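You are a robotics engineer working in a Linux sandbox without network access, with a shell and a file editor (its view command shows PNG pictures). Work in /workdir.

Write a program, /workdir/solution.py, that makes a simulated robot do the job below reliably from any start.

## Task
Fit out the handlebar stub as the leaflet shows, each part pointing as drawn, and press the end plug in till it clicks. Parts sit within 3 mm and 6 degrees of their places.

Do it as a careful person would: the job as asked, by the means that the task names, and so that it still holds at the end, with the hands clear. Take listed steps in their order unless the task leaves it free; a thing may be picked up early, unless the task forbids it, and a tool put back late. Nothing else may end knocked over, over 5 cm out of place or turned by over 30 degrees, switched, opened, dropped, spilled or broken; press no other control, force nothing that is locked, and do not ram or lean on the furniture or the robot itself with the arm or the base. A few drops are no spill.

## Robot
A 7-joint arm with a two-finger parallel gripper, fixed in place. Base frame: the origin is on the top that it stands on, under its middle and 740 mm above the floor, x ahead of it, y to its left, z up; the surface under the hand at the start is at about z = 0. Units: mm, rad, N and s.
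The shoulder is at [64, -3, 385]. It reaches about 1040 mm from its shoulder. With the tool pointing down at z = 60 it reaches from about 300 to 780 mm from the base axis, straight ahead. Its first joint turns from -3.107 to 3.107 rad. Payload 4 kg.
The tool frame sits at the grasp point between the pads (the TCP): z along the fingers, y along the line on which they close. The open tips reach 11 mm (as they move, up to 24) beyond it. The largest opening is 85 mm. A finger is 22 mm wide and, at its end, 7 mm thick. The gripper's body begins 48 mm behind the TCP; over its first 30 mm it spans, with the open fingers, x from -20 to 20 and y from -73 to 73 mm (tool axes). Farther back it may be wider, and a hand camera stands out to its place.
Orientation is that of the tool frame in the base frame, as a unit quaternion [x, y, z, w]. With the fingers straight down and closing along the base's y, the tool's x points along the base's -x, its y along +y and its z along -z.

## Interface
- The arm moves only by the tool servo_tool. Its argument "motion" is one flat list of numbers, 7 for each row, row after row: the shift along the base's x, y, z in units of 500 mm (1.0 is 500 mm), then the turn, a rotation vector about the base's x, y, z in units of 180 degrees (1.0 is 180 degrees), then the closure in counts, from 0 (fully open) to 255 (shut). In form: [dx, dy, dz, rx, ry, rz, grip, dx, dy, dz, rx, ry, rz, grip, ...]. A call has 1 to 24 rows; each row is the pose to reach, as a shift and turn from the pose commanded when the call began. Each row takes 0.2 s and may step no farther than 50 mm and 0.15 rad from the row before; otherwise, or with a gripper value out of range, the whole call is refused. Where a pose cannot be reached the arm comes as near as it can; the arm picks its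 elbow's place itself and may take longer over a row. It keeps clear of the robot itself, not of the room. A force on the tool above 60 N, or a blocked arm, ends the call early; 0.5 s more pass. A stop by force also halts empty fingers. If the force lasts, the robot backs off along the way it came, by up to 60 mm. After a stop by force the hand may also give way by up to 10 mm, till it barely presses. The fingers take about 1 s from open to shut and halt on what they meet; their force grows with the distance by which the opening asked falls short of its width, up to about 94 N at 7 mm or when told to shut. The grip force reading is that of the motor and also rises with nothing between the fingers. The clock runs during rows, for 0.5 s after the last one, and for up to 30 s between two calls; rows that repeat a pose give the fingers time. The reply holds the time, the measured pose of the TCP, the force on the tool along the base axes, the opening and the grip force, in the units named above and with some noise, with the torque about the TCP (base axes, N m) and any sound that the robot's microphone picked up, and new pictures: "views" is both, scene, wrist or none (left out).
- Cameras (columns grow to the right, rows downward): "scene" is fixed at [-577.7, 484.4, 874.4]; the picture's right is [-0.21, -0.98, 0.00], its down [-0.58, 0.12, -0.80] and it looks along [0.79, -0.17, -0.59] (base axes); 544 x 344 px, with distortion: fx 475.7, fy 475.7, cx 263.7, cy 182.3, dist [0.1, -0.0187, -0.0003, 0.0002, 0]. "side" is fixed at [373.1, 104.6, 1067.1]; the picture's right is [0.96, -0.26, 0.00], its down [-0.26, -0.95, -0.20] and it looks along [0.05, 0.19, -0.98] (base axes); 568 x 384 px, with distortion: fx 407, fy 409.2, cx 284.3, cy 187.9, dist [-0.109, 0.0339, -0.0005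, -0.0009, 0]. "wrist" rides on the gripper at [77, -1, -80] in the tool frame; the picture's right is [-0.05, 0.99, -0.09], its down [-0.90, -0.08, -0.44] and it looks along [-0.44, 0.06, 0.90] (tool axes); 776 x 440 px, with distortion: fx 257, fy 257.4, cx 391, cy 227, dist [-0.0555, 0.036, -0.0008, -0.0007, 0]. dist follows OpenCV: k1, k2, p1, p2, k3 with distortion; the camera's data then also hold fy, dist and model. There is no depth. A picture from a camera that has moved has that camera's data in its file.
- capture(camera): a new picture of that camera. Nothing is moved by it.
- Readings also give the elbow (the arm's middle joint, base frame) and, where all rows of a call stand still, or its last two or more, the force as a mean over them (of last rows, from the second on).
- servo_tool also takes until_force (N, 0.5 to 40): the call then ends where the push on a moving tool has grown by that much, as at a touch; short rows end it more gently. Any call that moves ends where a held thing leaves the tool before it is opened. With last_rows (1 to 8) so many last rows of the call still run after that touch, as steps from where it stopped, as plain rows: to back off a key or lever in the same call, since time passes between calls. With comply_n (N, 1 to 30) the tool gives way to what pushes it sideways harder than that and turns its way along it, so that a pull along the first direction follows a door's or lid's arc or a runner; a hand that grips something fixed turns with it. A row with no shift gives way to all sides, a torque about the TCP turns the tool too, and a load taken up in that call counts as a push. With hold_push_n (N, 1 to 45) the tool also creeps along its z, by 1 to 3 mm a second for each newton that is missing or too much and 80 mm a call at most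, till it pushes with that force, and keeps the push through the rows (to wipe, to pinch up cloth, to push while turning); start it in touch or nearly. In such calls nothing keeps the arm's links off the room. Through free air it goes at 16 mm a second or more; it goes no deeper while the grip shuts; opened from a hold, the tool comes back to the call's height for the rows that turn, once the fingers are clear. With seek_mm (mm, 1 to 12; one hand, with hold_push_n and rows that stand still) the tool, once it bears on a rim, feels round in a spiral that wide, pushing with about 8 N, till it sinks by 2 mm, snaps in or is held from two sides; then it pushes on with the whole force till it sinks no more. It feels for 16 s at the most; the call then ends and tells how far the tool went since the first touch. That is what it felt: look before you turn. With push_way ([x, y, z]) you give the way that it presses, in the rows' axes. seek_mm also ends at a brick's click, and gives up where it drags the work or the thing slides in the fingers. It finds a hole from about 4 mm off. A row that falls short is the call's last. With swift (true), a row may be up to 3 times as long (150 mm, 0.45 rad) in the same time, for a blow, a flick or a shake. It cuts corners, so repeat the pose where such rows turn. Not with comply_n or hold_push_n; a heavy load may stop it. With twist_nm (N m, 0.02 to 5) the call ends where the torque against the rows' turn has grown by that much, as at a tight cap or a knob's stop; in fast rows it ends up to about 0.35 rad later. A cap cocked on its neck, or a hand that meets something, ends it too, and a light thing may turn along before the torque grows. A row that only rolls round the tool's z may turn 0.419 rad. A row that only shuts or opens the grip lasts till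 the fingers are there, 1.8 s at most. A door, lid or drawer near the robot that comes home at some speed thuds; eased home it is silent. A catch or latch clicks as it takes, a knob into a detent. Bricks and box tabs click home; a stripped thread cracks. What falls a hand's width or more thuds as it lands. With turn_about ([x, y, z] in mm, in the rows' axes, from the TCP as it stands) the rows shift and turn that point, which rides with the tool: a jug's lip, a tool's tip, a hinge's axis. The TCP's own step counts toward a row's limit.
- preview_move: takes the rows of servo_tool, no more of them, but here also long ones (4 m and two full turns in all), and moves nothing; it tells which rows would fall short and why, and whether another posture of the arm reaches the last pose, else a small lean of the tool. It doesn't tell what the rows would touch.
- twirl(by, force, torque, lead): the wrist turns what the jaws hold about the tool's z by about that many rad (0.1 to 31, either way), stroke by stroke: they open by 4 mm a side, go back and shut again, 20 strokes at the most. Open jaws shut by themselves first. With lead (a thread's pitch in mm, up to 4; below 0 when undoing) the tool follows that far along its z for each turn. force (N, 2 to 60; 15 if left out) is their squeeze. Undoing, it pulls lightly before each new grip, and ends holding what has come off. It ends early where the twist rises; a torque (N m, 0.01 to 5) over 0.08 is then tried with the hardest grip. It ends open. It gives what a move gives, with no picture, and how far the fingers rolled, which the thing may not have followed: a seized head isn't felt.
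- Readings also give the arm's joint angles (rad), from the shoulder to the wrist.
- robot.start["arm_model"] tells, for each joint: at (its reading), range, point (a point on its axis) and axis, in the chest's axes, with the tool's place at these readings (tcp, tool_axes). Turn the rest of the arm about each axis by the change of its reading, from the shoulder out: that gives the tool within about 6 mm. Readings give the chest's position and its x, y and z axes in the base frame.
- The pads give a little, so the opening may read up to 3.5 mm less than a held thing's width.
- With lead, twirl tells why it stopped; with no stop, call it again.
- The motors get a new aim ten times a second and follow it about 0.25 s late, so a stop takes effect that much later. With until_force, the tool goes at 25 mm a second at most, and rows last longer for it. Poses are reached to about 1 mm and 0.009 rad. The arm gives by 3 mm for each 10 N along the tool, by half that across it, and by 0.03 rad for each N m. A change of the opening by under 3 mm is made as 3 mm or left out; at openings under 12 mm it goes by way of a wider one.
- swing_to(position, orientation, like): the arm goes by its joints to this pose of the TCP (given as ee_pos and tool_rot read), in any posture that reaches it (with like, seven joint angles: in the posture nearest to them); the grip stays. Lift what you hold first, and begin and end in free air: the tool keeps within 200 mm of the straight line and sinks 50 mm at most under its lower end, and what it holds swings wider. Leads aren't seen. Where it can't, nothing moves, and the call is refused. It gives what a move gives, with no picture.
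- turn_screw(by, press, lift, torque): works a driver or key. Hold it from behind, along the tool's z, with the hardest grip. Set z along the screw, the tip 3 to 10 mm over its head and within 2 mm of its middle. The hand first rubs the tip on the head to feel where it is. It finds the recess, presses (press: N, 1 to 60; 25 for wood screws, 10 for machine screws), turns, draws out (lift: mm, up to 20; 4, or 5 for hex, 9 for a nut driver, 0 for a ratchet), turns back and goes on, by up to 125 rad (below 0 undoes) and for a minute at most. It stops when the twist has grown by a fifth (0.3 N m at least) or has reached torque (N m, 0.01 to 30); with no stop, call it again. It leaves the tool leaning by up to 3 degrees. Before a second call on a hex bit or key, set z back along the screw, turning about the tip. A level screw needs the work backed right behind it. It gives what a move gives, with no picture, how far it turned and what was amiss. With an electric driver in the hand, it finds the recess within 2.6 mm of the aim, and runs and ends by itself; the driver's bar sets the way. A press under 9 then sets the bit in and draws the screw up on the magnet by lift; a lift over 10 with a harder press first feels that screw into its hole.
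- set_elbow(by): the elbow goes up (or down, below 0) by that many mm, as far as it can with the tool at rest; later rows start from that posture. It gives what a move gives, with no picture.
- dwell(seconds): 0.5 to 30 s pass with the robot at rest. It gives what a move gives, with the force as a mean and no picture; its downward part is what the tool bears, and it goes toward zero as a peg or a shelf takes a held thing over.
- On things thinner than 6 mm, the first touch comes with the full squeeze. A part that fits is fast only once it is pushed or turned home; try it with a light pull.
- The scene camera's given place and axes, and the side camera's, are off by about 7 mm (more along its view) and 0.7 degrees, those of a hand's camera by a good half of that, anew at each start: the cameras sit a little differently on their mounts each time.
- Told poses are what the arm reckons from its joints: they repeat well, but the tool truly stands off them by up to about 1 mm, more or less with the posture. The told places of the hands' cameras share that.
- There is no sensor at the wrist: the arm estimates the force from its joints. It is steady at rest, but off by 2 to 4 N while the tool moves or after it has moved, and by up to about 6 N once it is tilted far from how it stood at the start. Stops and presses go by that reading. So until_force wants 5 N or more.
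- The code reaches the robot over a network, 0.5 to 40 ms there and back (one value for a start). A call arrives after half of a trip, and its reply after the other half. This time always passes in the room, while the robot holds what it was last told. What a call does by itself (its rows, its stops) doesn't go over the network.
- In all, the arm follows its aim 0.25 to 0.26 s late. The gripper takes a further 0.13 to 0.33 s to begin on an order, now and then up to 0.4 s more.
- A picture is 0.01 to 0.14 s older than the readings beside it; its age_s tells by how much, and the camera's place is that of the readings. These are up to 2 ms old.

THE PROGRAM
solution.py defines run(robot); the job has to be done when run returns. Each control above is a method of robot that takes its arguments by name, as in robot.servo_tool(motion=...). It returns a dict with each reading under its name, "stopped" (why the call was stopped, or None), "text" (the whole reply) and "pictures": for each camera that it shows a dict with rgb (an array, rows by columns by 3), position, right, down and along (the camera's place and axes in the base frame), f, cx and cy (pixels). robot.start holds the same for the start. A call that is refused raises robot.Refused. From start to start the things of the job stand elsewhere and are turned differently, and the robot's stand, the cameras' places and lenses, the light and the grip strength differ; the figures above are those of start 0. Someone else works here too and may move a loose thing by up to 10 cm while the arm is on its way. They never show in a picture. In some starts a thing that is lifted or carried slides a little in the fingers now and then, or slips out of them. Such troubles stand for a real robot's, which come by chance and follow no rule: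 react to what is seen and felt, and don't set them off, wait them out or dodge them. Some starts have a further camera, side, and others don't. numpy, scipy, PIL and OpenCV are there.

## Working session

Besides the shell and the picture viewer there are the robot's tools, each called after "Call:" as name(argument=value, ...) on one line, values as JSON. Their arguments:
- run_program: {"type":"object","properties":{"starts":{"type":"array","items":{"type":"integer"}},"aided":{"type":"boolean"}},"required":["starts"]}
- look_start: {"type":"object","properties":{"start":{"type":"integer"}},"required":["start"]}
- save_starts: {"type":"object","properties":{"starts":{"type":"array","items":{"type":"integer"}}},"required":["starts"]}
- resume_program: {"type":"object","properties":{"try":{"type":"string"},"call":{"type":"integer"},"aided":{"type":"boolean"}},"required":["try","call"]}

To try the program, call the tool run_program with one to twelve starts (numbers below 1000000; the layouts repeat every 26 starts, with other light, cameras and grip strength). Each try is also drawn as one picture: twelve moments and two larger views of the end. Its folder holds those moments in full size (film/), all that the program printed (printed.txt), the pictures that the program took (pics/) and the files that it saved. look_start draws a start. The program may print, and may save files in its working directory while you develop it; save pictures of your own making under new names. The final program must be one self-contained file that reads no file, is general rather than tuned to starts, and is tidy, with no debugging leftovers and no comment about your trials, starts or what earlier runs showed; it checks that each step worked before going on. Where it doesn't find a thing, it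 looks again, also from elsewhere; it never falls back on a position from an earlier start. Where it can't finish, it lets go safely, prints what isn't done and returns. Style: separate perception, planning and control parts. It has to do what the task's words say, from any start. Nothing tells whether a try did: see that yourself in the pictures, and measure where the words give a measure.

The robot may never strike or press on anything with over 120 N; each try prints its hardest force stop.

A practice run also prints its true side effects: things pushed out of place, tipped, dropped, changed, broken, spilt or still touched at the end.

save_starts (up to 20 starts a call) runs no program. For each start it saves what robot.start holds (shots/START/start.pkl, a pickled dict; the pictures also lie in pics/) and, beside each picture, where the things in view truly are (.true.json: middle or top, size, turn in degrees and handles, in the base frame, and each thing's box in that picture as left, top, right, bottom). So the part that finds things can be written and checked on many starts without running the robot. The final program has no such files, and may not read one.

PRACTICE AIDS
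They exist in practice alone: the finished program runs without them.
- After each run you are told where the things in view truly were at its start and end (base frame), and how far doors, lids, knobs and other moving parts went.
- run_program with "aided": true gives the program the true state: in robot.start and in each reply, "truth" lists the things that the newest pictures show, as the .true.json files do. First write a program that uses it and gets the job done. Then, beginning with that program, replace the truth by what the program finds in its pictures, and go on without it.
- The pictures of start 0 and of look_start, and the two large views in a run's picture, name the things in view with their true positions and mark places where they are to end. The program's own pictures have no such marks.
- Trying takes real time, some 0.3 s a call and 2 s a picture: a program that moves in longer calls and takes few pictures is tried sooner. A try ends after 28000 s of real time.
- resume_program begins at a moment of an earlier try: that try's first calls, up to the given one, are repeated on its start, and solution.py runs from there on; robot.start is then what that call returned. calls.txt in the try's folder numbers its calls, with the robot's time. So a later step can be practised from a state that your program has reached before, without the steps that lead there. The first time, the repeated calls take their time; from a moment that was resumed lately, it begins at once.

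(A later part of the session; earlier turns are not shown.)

```bash
cd /workdir && cat src/p_job.py
```

```text
# =============================================================================
# The job
# =============================================================================

MOST_STEPS = 24
MOST_IMPASSES = 3
MOST_CORRECTIONS = 5
MOST_OFFERS = 5
LIGHT_SQUEEZES = (1.6, 1.2, 1.4, 0.9)


@dataclass
class Hold:
    """A part in the fingers, the way by which it was taken, and how often it may still
    be offered to the tube before it is set down and taken anew."""

    part: Part
    grasp: Grasp
    source: Access
    offers: int


class Job:
    """Fits the parts one after the other, checking each step."""

    def __init__(self, robot):
        self.arm = Arm(robot)
        self.scene = self.hand = None
        self.target = self.way = self.hold = None
        self.stack_checked, self.impasses = True, 0
        self.shunned, self.corrected = [], []
        self.light_squeezes = cycle(LIGHT_SQUEEZES)

    def planner(self, tight=False):
        return Planner(self.scene, self.hand, self.arm.kinematics, self.shunned, tight)

    # Looking round

    def views_from(self, poses):
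        self.arm.spread(OPENINGS[-1])
        views = []
        for pose in poses:
            try:
                self.arm.swing(pose)
                views.append(self.arm.look())
            except Hindered:
                continue
        return views

    def survey(self):
        arm, kinematics = self.arm, self.arm.kinematics
        spots = spot_stub_feet([View(p, Mount()) for p in arm.reading["pictures"].values()])
        ahead = [520 * heading(bearing(arm.pose.p) + a * DEG) for a in (0, -35, 35, -70, 70)]
        for place in [*spots[:3], *ahead]:
            views = self.views_from(viewpoints(kinematics, place, FIRST_LOOKS))
            stub = find_stub(views, place) if views else None
            if stub:
                views = self.views_from(viewpoints(kinematics, stub.pose.p, SURVEY)) or views
                self.scene = Scene(stub, views)
                self.hand = Hand(views[0].hand.pose.inverse() @ views[0].pose)
                return
        raise Setback("the stub wasn't found")

    def look_round(self, place):
        planner = self.planner()
        poses = [pose for pose in viewpoints(self.arm.kinematics, place, SEARCH)
                 if planner.over_relief([pose.shifted(-40 * Z)], OPENINGS[-1])]
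        views = self.views_from(poses)
        if views:
            self.scene.find_missing(views)

    def look_for(self, parts):
        """Looks for what has left its place, and farther round if none of the parts is
        known. Returns those that are."""
        scene = self.scene
        while scene.lost_at:
            place = scene.lost_at.pop()
            if scene.missing:
                self.look_round(place)
        for offset in [0 * Z] + [230 * heading(a * DEG) for a in range(20 * self.impasses, 360, 60)]:
            if not any(part.body for part in parts):
                self.look_round(scene.stub.pose.p + offset)
        if not any(part.body for part in parts):
            raise Impasse("it wasn't found")
        return [part for part in parts if part.body]

    def check_stack(self):
        place = self.scene.stub.pose.p + self.scene.stack[-1].kind.height / 2 * Z
        views = self.views_from(viewpoints(self.arm.kinematics, place, INSPECTION))
        if not views:
            raise Setback("the stub couldn't be looked at")
        self.scene.check_stack(views)
        self.stack_checked = True

    # Moving along a planned way

    def enter(self, way):
        self.withdraw()
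        self.target = way.poses[0]
        self.arm.swing(way.poses[-1])
        self.way = way

    def stretch_to(self, rise):
        poses = self.way.poses
        return self.way.stretch(self.arm.height, min(poses[0].p[2] + rise, poses[-1].p[2]))

    def sink_to(self, height, force=10, step=4):
        """Goes straight down. Tells whether it ended early at a touch."""
        return self.arm.feel([self.arm.aim.shifted((height - self.arm.aim.p[2]) * Z)], force, step)

    def withdraw(self):
        if self.way:
            way = self.way.passing(self.arm.pose)
            *poses, top = way.stretch(self.arm.height, way.poses[-1].p[2])
            self.arm.reach([*poses, self.arm.kinematics.drawn_in(top)], 15)
            if self.arm.height < top.p[2] - 15:
                raise Hindered("the hand didn't come clear")
            self.way = None

    # Taking, carrying and letting go

    def approach(self, part, way):
        """Brings the open fingers round a part, looking at it on the way down."""
        arm, scene, views, missing = self.arm, self.scene, [], self.scene.missing
        part.body = way.body
        play = ON_STUB if part in scene.stack else STANDING if part.upright else LYING
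        self.enter(way)
        arm.spread(way.opening)
        for rise in (200, 100, 40, 0):
            if rise >= 100 and play is not ON_STUB:
                arm.move(self.stretch_to(rise))
            elif arm.feel(self.stretch_to(rise)) and arm.height > self.way.poses[0].p[2] + 2.5:
                raise Hindered("the hand met something on its way down")
            view, before = arm.look(), part.body
            if rise >= 100:
                scene.watch(view)
            if part.body and not scene.follow(part, [view], play, earlier=views) and play is not ON_STUB:
                scene.forget(part)
            if scene.missing != missing or part.body.distance_moved(way.body) > 7:
                raise Setback("things aren't where they were")
            views = [view] if part.body.distance_moved(before) > 3 else [*views, view]
            self.way = way.ending_at(part.body.pose @ way.grasp.tool)
        if arm.pose.distance(self.way.poses[0], 0) > 2:
            arm.feel(self.way.poses[:1])

    def take(self, move):
        arm, part, way = self.arm, move.part, move.picking
        self.approach(part, way)
        if not arm.grip(way.grasp.width, part.kind.soft):
            arm.spread(way.opening)
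            if part not in self.scene.stack:
                self.scene.forget(part)
            raise Hindered("the fingers didn't get hold of it")
        across = arm.pose.R[:, 1]
        centred = part.body.pose.shifted(across * (across @ (arm.pose.p - self.way.poses[0].p)))
        self.hold = Hold(part, replace(way.grasp, tool=centred.inverse() @ arm.pose), way,
                         MOST_OFFERS * (move.purpose is Purpose.MOUNT))

    def track_held(self):
        part = self.hold.part
        part.body = part.body.at(self.arm.pose @ self.hold.grasp.tool.inverse())
        return part

    def check_held(self, view):
        """Sees how the part sits in the fingers. Tells whether it was made out."""
        part, grasp, tool = self.track_held(), self.hold.grasp, self.arm.pose
        if part.kind.soft:
            share = min(1, (self.arm.opening + 0.9) / grasp.width)
            part.body = replace(part.body, shape=part.kind.shape.flattened(grasp.tool.R[:, 1], share))
        seen = self.scene.follow(part, [view], IN_HAND, tool @ PAD_MIDDLE)
        part.body = replace(part.body, shape=part.kind.shape)
        self.hold.grasp = replace(grasp, tool=part.body.pose.inverse() @ tool)
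        return seen

    def keep_to(self, way, offset=0):
        """Fits the way to the grasp as it now is, unless that needs a new plan."""
        tool = way.body.pose @ self.hold.grasp.tool
        higher = np.clip(tool.p[2] - way.poses[0].p[2], 0, 30)
        if tool.distance(way.poses[0].shifted(higher * Z), 100) > 7:
            raise Setback("it slid in the fingers")
        self.way = way.ending_at(tool.shifted(offset))

    def let_go(self):
        part, self.hold = self.track_held(), None
        self.arm.spread(self.way.opening)
        return part

    def touch_down(self, sure):
        """Lowers the held part onto the top and lets it go. Unless it is sure to stand
        where the way leads, it is to be looked for."""
        arm, way, grasp = self.arm, self.way, self.hold.grasp
        early = arm.feel(self.stretch_to(3)) or arm.feel(self.stretch_to(-1), 6, 0.5)
        sure = sure and not (early and arm.height > way.poses[0].p[2] + 3)
        part = self.let_go()
        if sure and part.upright:
            part.body = way.body
        else:
            part.tried += (grasp,)
            self.scene.forget(part)

    def set_down(self, way):
        """Puts the held part on the top by a planned way, else back where it was."""
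        self.enter(way or self.hold.source)
        sure = way and self.check_held(self.arm.look())
        if sure:
            self.keep_to(way)
        self.arm.move(self.stretch_to(100))
        self.touch_down(sure)

    def drag(self, way):
        """Draws the held part just over the top to where the way leads."""
        arm = self.arm
        self.way, self.target = way, way.poses[0]
        if arm.feel([arm.aim.shifted(6 * Z), way.poses[0].shifted(6 * Z)], 12, 5):
            raise Hindered("it met something on the top")
        self.touch_down(True)

    # Fitting

    def confirm_hold(self, view):
        if not self.check_held(view):
            self.hold.offers = 0
            raise Setback("it isn't in the fingers as it was taken")

    def line_up(self, way):
        """Holds the part just over the tube. Returns the tool's height as they meet."""
        arm, scene = self.arm, self.scene
        rim = scene.tube_top[2] - way.body.corners[:, 2].min()
        self.enter(way)
        for gap in (35, 5):
            arm.move(self.stretch_to(rim + gap), 12)
            view = arm.look()
            self.confirm_hold(view)
            self.keep_to(way, scene.tube_offset(view))
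        arm.move(self.stretch_to(rim + 4), 3)
        return self.way.poses[0].p[2] + rim

    def thread_on(self, rim):
        """Gets the held part onto the tube's end."""
        arm, force = self.arm, 15 if self.hold.part.kind is PLUG else 9
        if self.sink_to(rim - 8, force, 0.8) and arm.height > rim - 3.5:
            arm.press(force, 3, seek_mm=4)
        self.confirm_hold(arm.look())

    def coax_on(self, rim):
        """Wrings a soft part onto the tube's end. If the tube can't open its flattened bore,
        the fingers ease till it is just round; they do so in one step, from well below."""
        arm, scene, hold, width = self.arm, self.scene, self.hold, self.hold.grasp.width
        hold.offers = max(0, hold.offers - 2)
        self.sink_to(rim - 1, 9, 0.8)
        arm.wring(scene.tube_top, 2.5)
        if arm.opening < width - 1.6:
            if arm.opening > width - 4.6:
                arm.spread(width - 8)
            arm.ease(width - next(self.light_squeezes))
        for _ in range(3):
            arm.wring(scene.tube_top, 3.2)
            self.confirm_hold(arm.look())
            mouth = hold.part.body.pose.p
            arm.trace([Pose(self.way.body.pose.R, mouth) @ hold.grasp.tool], 3)
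            if mouth[2] < scene.tube_top[2] - 8:
                break
        if not arm.grip(width, soft=True):
            raise Setback("it slipped out of the fingers")
        self.thread_on(arm.height + 2)

    def uncock(self):
        """Frees a part that jams on the tube, by raising the side on which it is held."""
        arm, bore = self.arm, self.track_held().body.pose.p
        arm.trace([arm.pose.turned(turn(unit(np.cross(arm.pose.p - bore, Z)) * 2 * DEG), bore)], 3)

    def lower(self, body):
        """Brings the held part down the tube and lets it go just over the body's place,
        since a push would turn the loose parts below."""
        arm = self.arm
        for _ in range(4):
            end = arm.height + body.pose.p[2] - self.track_held().body.pose.p[2]
            if arm.height < end + 4 or not self.sink_to(end + 3, 12) or arm.height < end + 20:
                self.leave_on_stub(self.let_go())
                return
            self.uncock()
        self.hold.offers = 0
        raise Setback("it stuck on the tube")

    def leave_on_stub(self, part):
        if part not in self.scene.stack:
            self.scene.stack.append(part)
        part.body, self.stack_checked = self.scene.seat(part), False

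    def mount(self, way):
        self.hold.offers -= 1
        part, rim = self.hold.part, self.line_up(way)
        (self.coax_on if part.kind.soft else self.thread_on)(rim)
        if not self.scene.on_tube(part.body) or part.body.axis[2] < np.cos(6 * DEG):
            raise Setback("it didn't go onto the tube")
        self.lower(way.body)

    def straighten(self, way):
        """Turns the held part round the tube to where the way leads."""
        start, grasp = self.track_held().body.pose, self.hold.grasp
        end = Pose(way.body.pose.R, np.append(way.body.pose.p[:2], start.p[2] + 1))
        self.arm.feel([start.toward(end, share) @ grasp.tool for share in np.linspace(0.2, 1, 5)], 12)
        self.way = way
        self.lower(way.body)

    def carry_out(self, move):
        if move.purpose is Purpose.STRAIGHTEN:
            self.corrected.append(move.part)
            self.stack_checked = False
        self.take(move)
        {Purpose.MOUNT: self.mount, Purpose.SHIFT: self.set_down, Purpose.DRAG: self.drag,
         Purpose.STRAIGHTEN: self.straighten}[move.purpose](move.placing)

    def deliver(self):
        """Goes on with a part that is still held after a setback."""
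        hold, planner = self.hold, self.planner()
        way = planner.mounting(hold.part, hold.grasp) if hold.offers else None
        if way and not way.blockers:
            self.mount(way)
        else:
            hold.offers = 0
            self.set_down(planner.setting_down(hold.part, hold.grasp))

    def press_plug(self):
        """Presses on the plug's cap with the tips of the shut fingers."""
        arm, plug = self.arm, self.scene.stack[-1]
        above = viewpoints(arm.kinematics, self.scene.stub.pose.p, STRAIGHT_DOWN)[0]
        home = Pose(above.R, self.scene.seat(plug).point(8 * Z) + finger_reach(0) * Z)
        self.enter(Access(plug.body, None, 0, [home, above], 0, []))
        arm.spread(0)
        self.stack_checked = False
        self.sink_to(home.p[2] + 16)
        self.sink_to(home.p[2] - 2, 8, 1)
        for force in (25, 45):
            if not arm.clicked:
                arm.press(force, 8)
        while not arm.clicked and arm.load < 52 and arm.height > home.p[2] - 3 and not arm.reading["stopped"]:
            arm.servo([arm.aim.shifted(-1.5 * Z)] * 2)
        if not arm.clicked:
            raise Impasse("the plug didn't click")

    # The order of things

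    def recover(self):
        """Takes note of a part that has slipped out, and brings the hand up. A part that
        won't come off the tube is left on it."""
        arm, scene = self.arm, self.scene
        if self.hold and self.hold.part.kind.soft:
            arm.grip(self.hold.grasp.width, soft=True)
        if self.hold and not arm.gripping:
            part, self.hold = self.track_held(), None
            if part in scene.stack or part in scene.due and scene.off_tube(part.body) < 8:
                self.leave_on_stub(part)
            else:
                scene.forget(part)
                self.stack_checked = not scene.stack
            if self.way:
                arm.spread(self.way.opening)
        try:
            self.withdraw()
        except Hindered:
            if self.hold and scene.on_tube(self.track_held().body):
                self.leave_on_stub(self.let_go())
            raise

    def correction(self):
        """The move that sets the lowest crooked part straight, or None."""
        moves = (self.planner().straightening(part) for part in self.scene.stack
                 if not self.scene.sits_well(part) and self.corrected.count(part) < MOST_CORRECTIONS)
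        return next(filter(None, moves), None)

    def step(self, count):
        """Does the next thing toward having so many parts fitted. Tells whether they are."""
        scene = self.scene
        self.recover()
        if self.hold:
            self.deliver()
            return False
        if not self.stack_checked:
            self.check_stack()
        move = self.correction()
        if not move and len(scene.stack) < count:
            parts = self.look_for(scene.due)
            move = self.planner().next_move(parts) or self.planner(tight=True).next_move(parts)
            if not move:
                self.shunned.clear()
                scene.forget(parts[0])
                raise Impasse("the hand has no way to it")
        if move:
            self.carry_out(move)
        elif count == len(LEAFLET_ORDER) and not self.arm.clicked:
            self.press_plug()
        else:
            return True
        return False

    def fit(self, count):
        self.shunned, self.impasses, self.arm.heard = [], 0, ""
        for _ in range(MOST_STEPS):
            try:
                if self.step(count):
                    return
            except Setback as setback:
                print(f"Step {count}, {LEAFLET_ORDER[count - 1].name}: {setback}.")
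                if isinstance(setback, Hindered) and self.target:
                    self.shunned.append(self.target)
                self.impasses += isinstance(setback, Impasse)
                if self.impasses == MOST_IMPASSES:
                    break
        raise Setback("too many tries failed")

    def stand_down(self):
        """Puts down what is still held and brings the hand clear."""
        for _ in range(MOST_OFFERS):
            try:
                self.recover()
                if self.hold:
                    self.hold.offers = 0
                    self.deliver()
            except Setback as setback:
                print(f"Letting go: {setback}.")

    def run(self):
        done = 0
        try:
            self.survey()
            while done < len(LEAFLET_ORDER):
                self.fit(done + 1)
                done += 1
        except Setback as setback:
            print(f"Stopped: {setback}.")
            self.stand_down()
        faults = [f"the {part.kind.name} doesn't seem to sit as drawn"
                  for part in (self.scene.stack[:done] if done else []) if not self.scene.sits_well(part)]
        faults += [f"the {kind.name} isn't fitted" for kind in LEAFLET_ORDER[done:]]
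        print(f"Not done: {'; '.join(faults)}." if faults else "All parts are fitted and the plug has clicked.")


def run(robot):
    Job(robot).run()
```

```bash
cd /workdir && cat src/m_control.py src/h_plan.py
```

```text
# =============================================================================
# Control
# =============================================================================

class Setback(Exception):
    """A step didn't work; it may be tried again."""


class Hindered(Setback):
    """The arm didn't get where it was sent."""


class Impasse(Setback):
    """A setback that a further try seldom mends."""


class Arm:
    """Moves the arm and the fingers, and takes the pictures."""

    def __init__(self, robot):
        self.robot, self.reading = robot, robot.start
        self.kinematics, self.mount = Kinematics(robot.start), Mount()
        self.aim, self.asked_opening = self.pose, OPENINGS[-1]
        self.gripping, self.heard = False, ""

    @property
    def pose(self):
        return Pose(Rotation.from_quat(self.reading["tool_rot"]).as_matrix(),
                    self.reading["ee_pos"])

    @property
    def height(self):
        return self.reading["ee_pos"][2]

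    @property
    def opening(self):
        return self.reading["grip_width"]

    @property
    def load(self):
        return self.reading["wrist_force"][2]

    @property
    def clicked(self):
        return "snap" in self.heard or "click" in self.heard

    def call(self, control, aim, **arguments):
        """Runs a control that ends at the aim. Tells whether it got there."""
        try:
            self.reading = getattr(self.robot, control)(**arguments)
        except self.robot.Refused as refusal:
            raise Hindered(f"a move was refused ({refusal})") from None
        self.heard += str(self.reading.get("heard", ""))
        arrived = not self.reading["stopped"] and self.pose.distance(aim, 60) < 3
        self.aim = aim if arrived else self.pose
        if self.gripping and self.reading["grip_force"] < 0.5:
            self.gripping = False
            raise Setback("it slipped out of the fingers")
        return arrived

    def servo(self, rows, views="none", **options):
        closure = round(np.interp(self.asked_opening, OPENINGS, COUNTS))
        motion = [[*shift / 500, *spin / np.pi, closure] for shift, spin in map(self.aim.gap, rows)]
        return self.call("servo_tool", rows[-1], motion=np.ravel(motion).tolist(), views=views,
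                         **options)

    def trace(self, poses, step, **options):
        """Goes through the poses in straight lines. Tells whether nothing stopped it."""
        rows = []
        for a, b in zip([self.aim, *poses], poses):
            count = int(a.distance(b, 250) / step) + 1
            rows += [a.toward(b, (i + 1) / count) for i in range(count)]
        return all(self.servo(rows[i:i + 24], **options) for i in range(0, len(rows), 24))

    def reach(self, poses, step):
        """Goes through the poses, and makes up for ending short. Tells whether it got there."""
        return self.trace(poses, step) or not self.reading["stopped"] and self.trace(poses[-1:], 10)

    def move(self, poses, step=25):
        if not self.reach(poses, step):
            raise Hindered("the arm didn't reach a pose")

    def feel(self, poses, force=10, step=4):
        """Goes slowly through the poses. Tells whether it ended early at a touch."""
        for _ in range(5):
            if self.trace(poses, step, until_force=force):
                return False
            before, poses = self.pose, poses[-1:]
            if self.trace(poses, step, until_force=force):
                return False
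            if self.pose.distance(before, 0) < 3:
                break
        return True

    def swing(self, tool):
        for pose, joints in self.kinematics.legs(np.array(self.reading["joint angles"]), tool):
            try:
                self.call("swing_to", pose, position=pose.p.tolist(), like=joints.tolist(),
                          orientation=Rotation.from_matrix(pose.R).as_quat().tolist())
            except Hindered:
                self.trace([pose], 20)
            if self.reading["stopped"] or self.pose.distance(pose, 60) > 12:
                raise Hindered("a swing didn't reach its end")

    def ease(self, opening):
        """Has the fingers go to an opening during the next move."""
        self.gripping, self.asked_opening = False, opening

    def spread(self, opening):
        self.ease(opening)
        if not self.servo([self.aim] * 3):
            self.servo([self.aim] * 3)

    def grip(self, width, soft):
        """Shuts the fingers on a thing, a soft one till it is felt. Tells whether they hold it."""
        for squeeze in (5, 8.5, 13, 18) if soft else (7,):
            if not self.gripping:
                self.spread(width - squeeze)
                self.gripping = self.reading["grip_force"] > 1.8 and self.opening < width + 4
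        return self.gripping

    def wring(self, centre, depth):
        """Sinks by a depth while turning to and fro round the vertical through a centre."""
        sways = 7.5 * DEG * np.array([1, 2, 1, 0, -1, -2, -1, 0])
        self.servo([self.aim.turned(turn(Z * sway), centre).shifted(-depth * i / len(sways) * Z)
                    for i, sway in enumerate(sways, 1)])

    def press(self, force, rows, **options):
        """Pushes straight down with the force, from where the tool stands."""
        self.servo([self.aim] * rows, hold_push_n=force, push_way=[0, 0, -1], **options)
        self.aim = self.pose

    def look(self):
        self.servo([self.aim], views="wrist")
        return View(self.reading["pictures"]["wrist"], self.mount,
                    hand_in_sight(self.pose, self.opening))


# =============================================================================
# Planning
# =============================================================================

def tool_turn(yaw, lean=0.0):
    """The tool pointing down with its camera toward yaw; a lean lowers the camera."""
    return turn(Z * yaw) @ turn(Y * lean) @ np.diag([1.0, -1.0, -1.0])


class Kinematics:
    """The arm's postures with the elbow up."""

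    def __init__(self, start):
        model = start["arm_model"]
        chest = Pose(np.transpose(start["chest axes"]), start["chest position"])
        self.known = np.array(model["at"])
        self.limits = np.array(model["range"])
        self.pivots, self.axes = chest(model["point"]), unit(model["axis"]) @ chest.R.T
        self.tool = chest @ Pose(Rotation.from_matrix(model["tool_axes"]).as_matrix().T, model["tcp"])
        self.stretched, pivots, axes = self.forward(np.zeros(7))
        self.senses = np.sign(axes[:, 1] + axes[:, 2])
        self.shoulder = np.append(pivots[0, :2], pivots[1, 2])
        self.sideways = pivots[5, 1] - pivots[0, 1]
        self.upper, self.fore, self.hand = np.diff([*pivots[1::2, 2], self.stretched.p[2]])
        self.spans = (abs(self.upper + self.fore * np.exp(1j * (self.limits[3, 1] - 0.04))),
                      self.upper + self.fore - 11)

    def forward(self, joints):
        """The tool's pose, and each joint's pivot and axis."""
        moved, pivots, axes = Pose(), [], []
        for pivot, axis, angle in zip(self.pivots, self.axes, joints - self.known):
            pivots.append(moved(pivot))
            axes.append(moved.R @ axis)
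            moved = moved @ Pose().turned(turn(axis * angle), pivot)
        return moved @ self.tool, np.array(pivots), np.array(axes)

    def wrist(self, tool):
        """The wrist's place from the shoulder."""
        return tool((0, 0, -self.hand)) - self.shoulder

    def reaches(self, tool):
        wrist = self.wrist(tool)
        return np.hypot(*wrist[:2]) > 150 and self.spans[0] < np.linalg.norm(wrist) < self.spans[1]

    def drawn_in(self, tool):
        """The tool's pose, drawn toward the robot as far as it takes to reach it."""
        wrist = self.wrist(tool)
        excess = np.hypot(*wrist[:2]) - np.sqrt((self.spans[1] - 1) ** 2 - wrist[2] ** 2)
        return tool.shifted(-max(excess, 0) * heading(bearing(wrist)))

    def posture(self, tool, near=None):
        """Joint angles for a pose in reach, continuing those of a pose nearby."""
        wrist = self.wrist(tool)
        radius = np.hypot(*wrist[:2])
        out = np.sqrt(radius ** 2 - self.sideways ** 2)
        waist = bearing(wrist) - np.arcsin(self.sideways / radius)
        elbow = np.arccos(np.clip((out ** 2 + wrist[2] ** 2 - self.upper ** 2 - self.fore ** 2)
                                  / (2 * self.upper * self.fore), -1, 1))
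        lift = np.arctan2(out, wrist[2]) - np.arctan2(
            self.fore * np.sin(elbow), self.upper + self.fore * np.cos(elbow))
        rest = (turn(Z * waist) @ turn(Y * (lift + elbow))).T @ tool.R @ self.stretched.R.T
        joints = self.senses * [waist, lift, 0, elbow, np.arctan2(rest[1, 2], rest[0, 2]),
                                angle_between(rest[:, 2], Z), np.arctan2(rest[2, 1], -rest[2, 0])]
        near = np.zeros(7) if near is None else near
        if abs(wrap(joints[4] - near[4])) > np.pi / 2 + abs(joints[5]):
            joints[4:] = joints[4] + np.pi, -joints[5], joints[6] + np.pi
        return near + wrap(joints - near)

    def legs(self, joints, tool):
        """Poses and postures that lead from the joints to the tool's pose without sinking."""
        start = self.forward(joints)[0]
        low, high = (self.limits + (0.02, -0.02)).T
        end, legs = np.clip(self.posture(tool), low, high), []
        for share in np.linspace(0, 1, 2 + int(np.abs(end - joints).max()))[1:-1]:
            posture = joints + share * (end - joints)
            pose = self.forward(posture)[0]
            tilt = angle_between(pose.R[2], start.R[2] + share * (tool.R[2] - start.R[2]))
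            height = start.toward(tool, share).p[2] + 80 * tilt
            raised = self.posture(self.drawn_in(pose.shifted((height - pose.p[2]) * Z)), posture)
            raised[5] = min(raised[5], high[5] - 0.05)
            legs.append((self.forward(raised)[0], posture))
        return legs + [(tool, end)]

    def strain(self, joints):
        """Grows from 0 as joints come near their ends and the upper arm near the robot's
        mast; over 1 the other joints can't make up for it."""
        upper_arm = np.linspace(self.shoulder, self.forward(joints)[1][3], 20)[:, :2]
        crowding = max(0, 140 - np.linalg.norm(upper_arm - MAST, axis=1).min()) / 60
        joints = joints.copy()
        if abs(joints[5]) < 0.25:
            joints[4], joints[6] = 0, joints[4] + joints[6]
        room = np.minimum(joints - self.limits[:, 0], self.limits[:, 1] - joints)
        return crowding + max(0, 0.7 - 2 * room[[4, 6]].min(), 1.2 - 6 * room[[0, 1, 5]].min())


# Looks at a place: the camera's side (degrees from the far one), how far out and how high.
FIRST_LOOKS = ((150, 100, 400), (90, 60, 400))
SURVEY = ((150, 160, 345), (120, 15, 300), (90, 160, 345), (30, 160, 345), (0, 15, 300),
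          (-30, 160, 345), (-90, 160, 345), (-120, 15, 300), (-150, 160, 345))
SEARCH = ((135, 70, 330), (45, 70, 330), (-45, 70, 330), (-135, 70, 330))
INSPECTION = ((150, 80, 305), (30, 80, 305), (-90, 80, 305))
STRAIGHT_DOWN = ((90, 0, 305), (-90, 0, 305), (0, 0, 305))


def viewpoints(kinematics, place, looks):
    """The tool's poses for those of the looks that the arm can take."""
    poses = []
    for side, out, height in looks:
        yaw = bearing(place - kinematics.shoulder) + side * DEG
        tool = Pose(tool_turn(yaw, -out / 16 * DEG), place + out * heading(yaw) + height * Z)
        poses.append(kinematics.drawn_in(tool))
    return [p for p in poses if kinematics.reaches(p) and kinematics.strain(kinematics.posture(p)) < 1]


LEANS = range(-55, 46, 5)


@dataclass(frozen=True, eq=False)
class Grasp:
    """The tool's pose in a part's frame. Grasps of one family mount a part alike."""

    tool: Pose
    width: float
    cost: float = 0.0
    family: tuple = ()

    @property
    def spot(self):
        return self.tool(PAD_MIDDLE.p)


def pinching_pose(centre, width, depth, yaw, lean, spot=0):
    """The tool's pose with the centre at a spot of the pads' breadth at its height."""
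    side, slope = (1 if lean >= 0 else -1), max(np.tan(abs(lean)), 1e-6)
    far = max(-depth / slope, depth * slope - PAD_WIDTH / np.cos(lean))
    corner = centre - depth * Z - side * np.interp(spot, (-1, 1), (far, depth * slope)) * heading(yaw)
    rotation = tool_turn(yaw, lean)
    return Pose(rotation, corner - rotation @ (side * PAD_WIDTH / 2, 0, finger_reach(width)))


@lru_cache(16)
def grasps_of(kind, scale):
    """All grasps of an upright part, the best first."""
    found = [Grasp(pinching_pose(np.multiply(p.centre, scale), p.width * scale,
                                 (p.depth + 1.5) * scale - 1.5, yaw * DEG, lean * DEG, spot),
                   p.width * scale, p.cost + abs(lean - p.lean) / (50 if lean > 0 else 35) + abs(spot),
                   (p, lean, 0 if kind.round else yaw, spot))
             for p in kind.pinches for yaw in p.yaws for lean in LEANS for spot in p.spots]
    return sorted(found, key=lambda grasp: grasp.cost)


def fallen_grasps(kind, body):
    """All grasps of a part that lies on another face."""
    up, floor, found = body.pose.R[2], body.corners[:, 2].min(), []
    waists = [waist for solid in kind.shape.solids for waist in solid.waists(up)]
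    for i, (centre, across, width) in enumerate([*waists, *kind.spans]):
        if abs(across @ up) < 0.3 and 8 < width < 60:
            cost = np.linalg.norm(centre - kind.shape.middle) / 40 if i < len(waists) else -1
            cost += 2 * (abs(across @ up) > 0.15)
            centre, width = body.point(centre), width * body.scale
            for side, lean, spot in lattice((-90, 90), LEANS, (0, -0.5, 0.5)).reshape(-1, 3):
                tool = body.pose.inverse() @ pinching_pose(
                    centre, width, min(centre[2] - floor - 0.8, 8),
                    bearing(body.pose.R @ across) + side * DEG, lean * DEG, spot)
                if kind.reversible and tool.R[2, 2] > 0:
                    tool = kind.reversal(body.scale) @ tool
                found.append(Grasp(tool, width, cost + abs(lean) / 100 + abs(spot), (*centre, side, spot)))
    return found


def rough_grasps(body):
    """Grasps from all sides that are good enough to draw a body over the top, the best first."""
    floor, found = body.corners[:, 2].min(), []
    for centre in [body.point(solid.ball[0]) for solid in body.shape.solids if solid.ball[1] > 12]:
        for spot, lean, yaw in lattice((0, -0.7, 0.7), LEANS[::2], ALL_YAWS).reshape(-1, 3):
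            tool = pinching_pose(centre, 30, min(centre[2] - floor - 0.8, 8), yaw, lean * DEG, spot)
            x, y, z = tool.local(body.skin).T
            between = y[(np.abs(x) < PAD_WIDTH / 2 + 1) & (z < finger_reach(30) + 1)]
            width = np.ptp(between) if len(between) else 0
            if 8 < width < 65:
                tool = tool @ Pose(p=(between.min() + width / 2) * Y)
                found.append(Grasp(body.pose.inverse() @ tool, width,
                                   max(0, width - 33) / 8 + abs(lean) / 60 + 2 * abs(spot)))
< truncated lines 324-430 >
...else None

    def arm_strain(self, poses):
        """The strain on the way down, and more than 1 if the forearm nears the stub."""
        joints, strain = None, 0
        for share in (0, 0.4, 0.7, 1):
            place = poses[-1].p + share * (poses[0].p - poses[-1].p)
            joints = self.kinematics.posture(Pose(poses[0].R, place), joints)
            strain = max(strain, self.kinematics.strain(joints))
        pivots = self.kinematics.forward(joints)[1]
        forearm = Rod("white", pivots[3], pivots[5], 75)
        return strain + 2 * (forearm.distance(self.scene.tube_top) < 0)

    def over_relief(self, poses, opening):
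        """Whether the hand stays above the top and what isn't modelled on it."""
        for shape, distance in self.hand.pieces(round(opening)):
            if poses[0](shape.corners)[:, 2].min() < self.scene.level + distance - 0.5:
                return False
            for pose in poses:
                points = pose(shape.skin(10))
                if (points[:, 2] < self.heights[self.scene.relief.index(points)]).any():
                    return False
        return True

    def clearance(self, poses, opening, body, carried=None):
        """The spare room between a body and the hand, with what it carries, on its way."""
        shifts = np.vstack([np.linspace(a.p, b.p, 2 + int(np.linalg.norm(b.p - a.p) / 7))
                            for a, b in zip(poses, poses[1:])]) - poses[0].p
        pieces = [(Body(shape, poses[0]), d) for shape, d in self.hand.pieces(round(opening))]
        room = 20.0
        for piece, distance in pieces + ([(carried, None)] if carried else []):
            corners = piece.corners
            low, high = corners.min(0) + shifts.min(0) - 25, corners.max(0) + shifts.max(0) + 25
            points = body.skin[np.all((body.skin > low) & (body.skin < high), 1)]
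            if len(points):
                if piece is carried:
                    distance = min(0, piece.shape.gap(piece.own(points)) - 4)
                passing = shifts[shifts[:, 2] <= points[:, 2].max() - low[2]]
                swept = piece.own((points - passing[:, None]).reshape(-1, 3))
                room = min(room, piece.shape.gap(swept) * piece.scale - distance)
        return room

    def access(self, part, body, grasp, on_stub=False, aslant=False):
        """The best way to a part's body in a grasp, or None. A leaning hand comes from
        above if it can, or rather along its fingers if it is to come aslant."""
        tool = body.pose @ grasp.tool
        if not self.kinematics.reaches(tool) or any(tool.distance(p, 100) < 40 for p in self.shunned):
            return None
        straight = self.scene.tube_top[2] + 30 - body.corners[:, 2].min() if on_stub else 60
        asides = [0 * Z] + ([] if on_stub or tool.R[2, 2] < -0.97 else [-50 * heading(bearing(tool.R[:, 2]))])
        for aside in asides[::-1] if aslant else asides:
            poses = self.way_up(tool, body, straight, aside)
            strain = self.arm_strain(poses) if poses else 2
            if strain <= 1 and self.clearance([tool, tool], grasp.width + 4, body) > 0:
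                found = None
                for spare in (9,) if on_stub else (18, 9):
                    option = Access(body, grasp, grasp.width + spare, poses,
                                    strain + 0.3 * aside.any() + 0.2 * (spare < 18), [])
                    found = cheapest([found, self.checked(option, part, on_stub)])
                    if found and found.cost < option.cost + 0.2 and not found.blockers:
                        break
                if found:
                    return found
        return None

    def checked(self, access, part, on_stub):
        """The access with the cost of tight places and of loose parts in its way, or None."""
        poses, opening, body = access.poses, access.opening, access.body
        if not self.over_relief(poses, opening) or self.clearance(poses, opening, body) < 0:
            return None
        tightest, blockers = 20, []
        for fixed in [self.scene.stub, *[p.body for p in self.scene.stack if p is not part], ROBOT_STAND]:
            room = self.clearance(poses, opening, fixed, None if on_stub else body)
            if room < (0 if on_stub else 2):
                return None
            tightest = tightest if on_stub else min(tightest, room)
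        for other in self.scene.loose:
            if other is not part:
                room = self.clearance(poses, opening, other.body, body)
                if room < 2.5 or (on_stub and body.distance(other.body.skin).min() < 3):
                    blockers.append(other)
                else:
                    tightest = min(tightest, room)
        return replace(access, blockers=blockers,
                       cost=access.cost + max(0, 10 - tightest) / 15 + self.BLOCKED * len(blockers))

    def picking(self, part, grasp):
        """The best way to a loose part, the grasp's own cost included."""
        body = part.body
        poses = [body.pose] + [body.pose @ part.kind.reversal(body.scale)] * part.kind.reversible
        way = cheapest(self.access(part, body.at(pose), grasp) for pose in poses
                       if (pose.R @ grasp.tool.R)[2, 2] < -0.4)
        return way and replace(way, cost=way.cost + grasp.cost)

    def mounting(self, part, grasp, yaws=None):
        """The best way to bring a part down the stub. Where the hand has no room, the
        part slides the last bit."""
        seat, best = self.scene.seat(part), None
        for slide, cost in part.kind.slides:
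            for yaw in yaws or (ALL_YAWS if part.kind.round else [0]):
                if best is None or best.cost > cost + 0.25:
                    body = seat.at(seat.pose @ Pose(turn(Z * yaw), slide * Z))
                    found = self.access(part, body, grasp, on_stub=True)
                    best = cheapest([best, found and replace(found, cost=found.cost + cost)])
        return best

    def mountings(self, part):
        """The ways to mount a part in its better grasps, the best first."""
        ways, found = {}, []
        for grasp in grasps_of(part.kind, self.scale):
            if all(grasp.cost < way.grasp.cost + way.cost + 0.5 for way in found):
                if grasp.family not in ways:
                    ways[grasp.family] = self.mounting(part, grasp)
                if ways[grasp.family]:
                    found.append(ways[grasp.family].in_grasp(grasp))
        return sorted(found, key=lambda way: way.grasp.cost + way.cost)

    def release(self, part, grasp):
        return best_release(part.kind, self.scale, grasp, self.hand)

    def righting_grasps(self, part, body):
        """The grasps of a fallen part, first those in which it can best be stood up.
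        Spots at which that has been tried before come later."""
        def cost(grasp):
            tries = sum(np.linalg.norm(grasp.spot - other.spot) < 15 for other in part.tried)
            return grasp.cost + self.release(part, grasp).cost + tries

        return sorted((replace(grasp, cost=cost(grasp)) for grasp in fallen_grasps(part.kind, body)),
                      key=lambda grasp: grasp.cost)

    def handiness(self, part):
        """How free and easy to reach each place on the top is; 0 where there is no room."""
        scene, relief = self.scene, self.scene.relief
        free = np.isinf(self.heights)
        for body in scene.bodies(part) + [scene.seat(p) for p in scene.parts] + [ROBOT_STAND]:
            free[relief.index(body.skin)] = False
        radius = np.linalg.norm((relief.places - self.kinematics.shoulder)[..., :2], axis=2)
        room = relief.depth_in(free & relief.nearby)
        return (200 + np.minimum(room, 110 + room / 5) - np.abs(radius - 510) / 4) * (room > 35)

    def roomy_places(self, part):
        """Places on the top for a part, the handiest first, and one near where it is."""
        places, score = self.scene.relief.places, self.handiness(part)
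        peaks = (score == ndimage.maximum_filter(score, 11)) & (score > 0)
        near = (score - np.linalg.norm(places - part.body.middle, axis=2)).argmax()
        found = [*places[peaks][np.argsort(-score[peaks])[:5]], places.reshape(-1, 3)[near]]
        return [(x, y, self.scene.level) for x, y, _ in found]

    def sites(self, part, lying):
        """Level frames on the top for a part that will lie so, each with the cost of
        taking it from there as the next move needs, the best first."""
        body, wanted, found = part.body.at(lying), {}, []
        upright = part.kind.stands(lying)
        for grasp in ([way.grasp for way in self.mountings(part)] if upright
                      else self.righting_grasps(part, body)):
            wanted.setdefault(grasp.family, grasp)
        for rank, place in enumerate(self.roomy_places(part)):
            frames = [Pose(turn(Z * yaw), place) for yaw in ALL_YAWS[::2]]
            ways = [cheapest(self.access(part, body.at(frame @ lying), grasp)
                             for grasp in list(wanted.values())[:3]) for frame in frames]
            ways = [cheapest(ways)] * len(ways) if part.kind.round and upright else ways
            found += [((way.cost if way else self.BLOCKED) + rank / 10, frame)
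                      for way, frame in zip(ways, frames)]
        return sorted(found, key=lambda option: option[0])

    def track_is_free(self, part, picking, end):
        """Whether a part that was taken so can go just over the top to the tool's end pose."""
        kinematics, relief, start = self.kinematics, self.scene.relief, picking.poses[0]
        joints, width = kinematics.posture(start, kinematics.posture(picking.poses[-1])), picking.grasp.width
        for i, share in enumerate(np.linspace(0, 1, 2 + int(start.distance(end, 100) / 15))[1:]):
            tool = start.toward(end, share)
            body, joints = part.body.at(tool @ picking.grasp.tool.inverse()), kinematics.posture(tool, joints)
            if (not kinematics.reaches(tool) or kinematics.strain(joints) > 0.7
                    or not self.over_relief([tool], width)
                    or i > 1 and np.isfinite(self.heights[relief.index(body.skin)]).any()
                    or any(self.clearance([tool, tool], width, other, body) < min(2 * i, 5)
                           for other in self.scene.bodies(part) + [ROBOT_STAND])):
                return False
        return True

    def setting_down(self, part, grasp, drawn_from=None):
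        """The best way to put a held part on the top, or None. A part that is drawn from
        where it was taken needs a free track."""
        release, best = self.release(part, grasp), None
        key = (part, *release.lying.R.round(1).ravel())
        if key not in self.known_sites:
            self.known_sites[key] = self.sites(part, release.lying)
        for cost, frame in self.known_sites[key]:
            body = part.body.at(frame @ release.held)
            if cost < (best.cost if best else 2 if drawn_from else np.inf) and body.distance_moved(part.body) > 25:
                way = self.access(part, body, grasp, aslant=not part.kind.stands(release.held))
                if way and not way.blockers and (not drawn_from or self.track_is_free(part, drawn_from, way.poses[0])):
                    best = cheapest([best, replace(way, cost=way.cost + cost)])
        return best

    def shifting(self, part, waiting=()):
        """A move that brings a part to a better place or stands it up, or first shifts
        one that is in its way."""
        pickings = []
        for grasp in (grasps_of(part.kind, self.scale) if part.upright
                      else self.righting_grasps(part, part.body)):
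            if sum(way.cost < grasp.cost + 0.2 for way in pickings) < 6:
                way = self.picking(part, grasp)
                if way and not set(way.blockers) & set(waiting):
                    pickings.append(way)
        pickings.sort(key=lambda way: way.cost)
        free, best = [way for way in pickings if not way.blockers][:8], None
        for purpose in [Purpose.DRAG] * bool(part.upright) + [Purpose.SHIFT]:
            moves = (Move(purpose, part, way, self.setting_down(part, way.grasp, purpose is Purpose.DRAG and way))
                     for way in free)
            best = best or cheapest(move for move in moves if move.placing)
        for blocker in dict.fromkeys(p for way in pickings for p in way.blockers):
            best = best or self.shifting(blocker, (*waiting, part))
        return best or self.dragging(part)

    def dragging(self, part):
        """A move that draws a part out of a spot where it can't be taken, or None."""
        body = part.body
        shifts = np.array([0 * Z] + [far * heading(yaw) for far in (60, 120) for yaw in ALL_YAWS[::2]])
        scores = self.handiness(part)[self.scene.relief.index(body.middle + shifts)]
        shifts = [shifts[i] for i in np.argsort(-scores) if scores[i] > scores[0] + 10]
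        for picking in (self.access(part, body, grasp) for grasp in rough_grasps(body) if shifts):
            for shift in shifts if picking and not picking.blockers else ():
                placing = self.access(part, body.at(body.pose.shifted(shift)), picking.grasp)
                if placing and not placing.blockers and self.track_is_free(part, picking, placing.poses[0]):
                    return Move(Purpose.DRAG, part, picking, placing)
        return None

    def straightening(self, part):
        """A move that turns a fitted part toward its seat and brings it down, or None."""
        yaw = self.scene.yaw_on_stub(part.body)
        yaw -= 0 if part.kind.round else np.clip(yaw, -40 * DEG, 40 * DEG)
        for grasp in grasps_of(part.kind, self.scale):
            picking = self.access(part, part.body, grasp, on_stub=True)
            placing = picking and self.mounting(part, grasp, [yaw])
            if placing and not picking.blockers + placing.blockers:
                return Move(Purpose.STRAIGHTEN, part, picking, placing)
        return None

    def next_move(self, parts):
        """The move that brings one of these like parts nearer to being fitted, or None."""
        placings, best = self.mountings(parts[0]), None
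        if not placings:
            return None
        if placings[0].blockers:
            return self.shifting(placings[0].blockers[0])
        for placing in placings:
            for part in parts:
                promising = not best or placing.grasp.cost + placing.cost < best.cost
                if part.upright and promising and not placing.blockers:
                    picking = self.picking(part, placing.grasp)
                    if picking and not picking.blockers:
                        best = cheapest([best, Move(Purpose.MOUNT, part, picking, placing)])
        for part in parts:
            best = best or self.shifting(part)
        return best
```

```bash
cd /workdir && sed -n 180,300p src/h_plan.py
```

```text
            between = y[(np.abs(x) < PAD_WIDTH / 2 + 1) & (z < finger_reach(30) + 1)]
            width = np.ptp(between) if len(between) else 0
            if 8 < width < 65:
                tool = tool @ Pose(p=(between.min() + width / 2) * Y)
                found.append(Grasp(body.pose.inverse() @ tool, width,
                                   max(0, width - 33) / 8 + abs(lean) / 60 + 2 * abs(spot)))
    return sorted(found, key=lambda grasp: grasp.cost)


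@dataclass(frozen=True)
class Release:
    """How a part is let go over the origin of a level top, and how it then comes to lie."""

    held: Pose
    lying: Pose
    cost: float


def best_release(kind, scale, grasp, hand):
    """The release that leaves a part most nearly upright after the shortest fall."""
    shape, away, best = kind.shape, -grasp.tool.R[:, 2], None
    middle, axis = shape.middle * scale, unit(np.cross(away, Z))
    pieces = [(middle - grasp.tool(piece.corners), distance) for spare in (0, 9)
              for piece, distance in hand.pieces(round(grasp.width + spare))]
    for tilt in np.arange(0, angle_between(away, Z) + DEG, 5 * DEG):
        held = turn(axis * tilt)
        height = max(shape.standing_height(held[2]) * scale + 0.3,
                     *[(arms @ held[2]).max() + distance for arms, distance in pieces])
        fall = height - shape.standing_height(held[2]) * scale
        if best is None or best.cost > 0.3 + fall / 4:
            rest = max((shape.settled(*turn(axis * (tilt + doubt))[2].round(2)) for doubt in (0, 10 * DEG)),
                       key=kind.tilt) if tilt else Z
            rest = Z if rest[2] > 0.99 else rest
            low = shape.standing_height(rest) * scale + 0.3
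            best = cheapest([best, Release(
                Pose(held, height * Z) @ Pose(p=-middle),
                Pose(turn_onto(held @ rest, Z) @ held, low * Z) @ Pose(p=-middle),
                0.3 * (tilt > 0) + fall / 4 + (height - low) / 12 + 4 * kind.tilt(rest))])
    return best


@dataclass(eq=False)
class Access:
    """A way for the hand to a body: poses from the grasp up to where the arm may swing."""

    body: Body
    grasp: Grasp
    opening: float
    poses: list
    cost: float
    blockers: list

    def stretch(self, start, end):
        """The poses on the way from one height of the tool to another."""
        x, y, z = np.transpose([pose.p for pose in self.poses])
        passed = sorted(z[(z - start) * (z - end) < 0], reverse=bool(end < start))
        return [Pose(self.poses[0].R, (np.interp(h, z, x), np.interp(h, z, y), h))
                for h in (*passed, end)]

    def in_grasp(self, grasp):
        return replace(self, grasp=grasp, body=self.body.at(self.poses[0] @ grasp.tool.inverse()))

    def ending_at(self, tool):
        return replace(self, poses=[tool.shifted(pose.p - self.poses[0].p) for pose in self.poses])

    def passing(self, tool):
        on_way, = self.stretch(tool.p[2], tool.p[2])
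        return self.ending_at(tool.shifted(self.poses[0].p - on_way.p))


Purpose = Enum("Purpose", "MOUNT SHIFT DRAG STRAIGHTEN")


@dataclass
class Move:
    """Which part to take next, how to take it and how to put it on the stub or the top."""

    purpose: Purpose
    part: Part
    picking: Access
    placing: Access

    @property
    def cost(self):
        return self.picking.cost + self.placing.cost


def cheapest(options):
    return min(filter(None, options), key=lambda option: option.cost, default=None)


class Planner:
    """Chooses grasps and ways for the hand in the scene as it stands. A tight planner
    keeps no margin from the things that aren't modelled."""

    BLOCKED = 4.0

    def __init__(self, scene, hand, kinematics, shunned=(), tight=False):
        self.scene, self.hand, self.kinematics, self.shunned = scene, hand, kinematics, shunned
        margin = ndimage.minimum_filter if tight else ndimage.maximum_filter
        self.heights = margin(scene.relief.heights(scene.bodies()), 3)
        self.scale, self.swing_level = scene.stub.scale, scene.tube_top[2] + 70
        self.known_sites = {}

    def way_up(self, tool, body, straight, aside):
        """Poses from the tool's up to the swing level, or None if some are out of reach."""
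        poses = [tool] + ([tool.shifted(aside + 50 * Z)] if aside.any() else [])
        rise = self.swing_level - min(body.corners[:, 2].min(), tool.p[2] - 22)
        high = tool.shifted(aside + rise * Z)
        if not self.kinematics.reaches(high):
            poses.append(tool.shifted(aside + straight * Z))
        poses.append(self.kinematics.drawn_in(high))
        return poses if all(map(self.kinematics.reaches, poses)) else None

    def arm_strain(self, poses):
        """The strain on the way down, and more than 1 if the forearm nears the stub."""
        joints, strain = None, 0
        for share in (0, 0.4, 0.7, 1):
            place = poses[-1].p + share * (poses[0].p - poses[-1].p)
            joints = self.kinematics.posture(Pose(poses[0].R, place), joints)
            strain = max(strain, self.kinematics.strain(joints))
```

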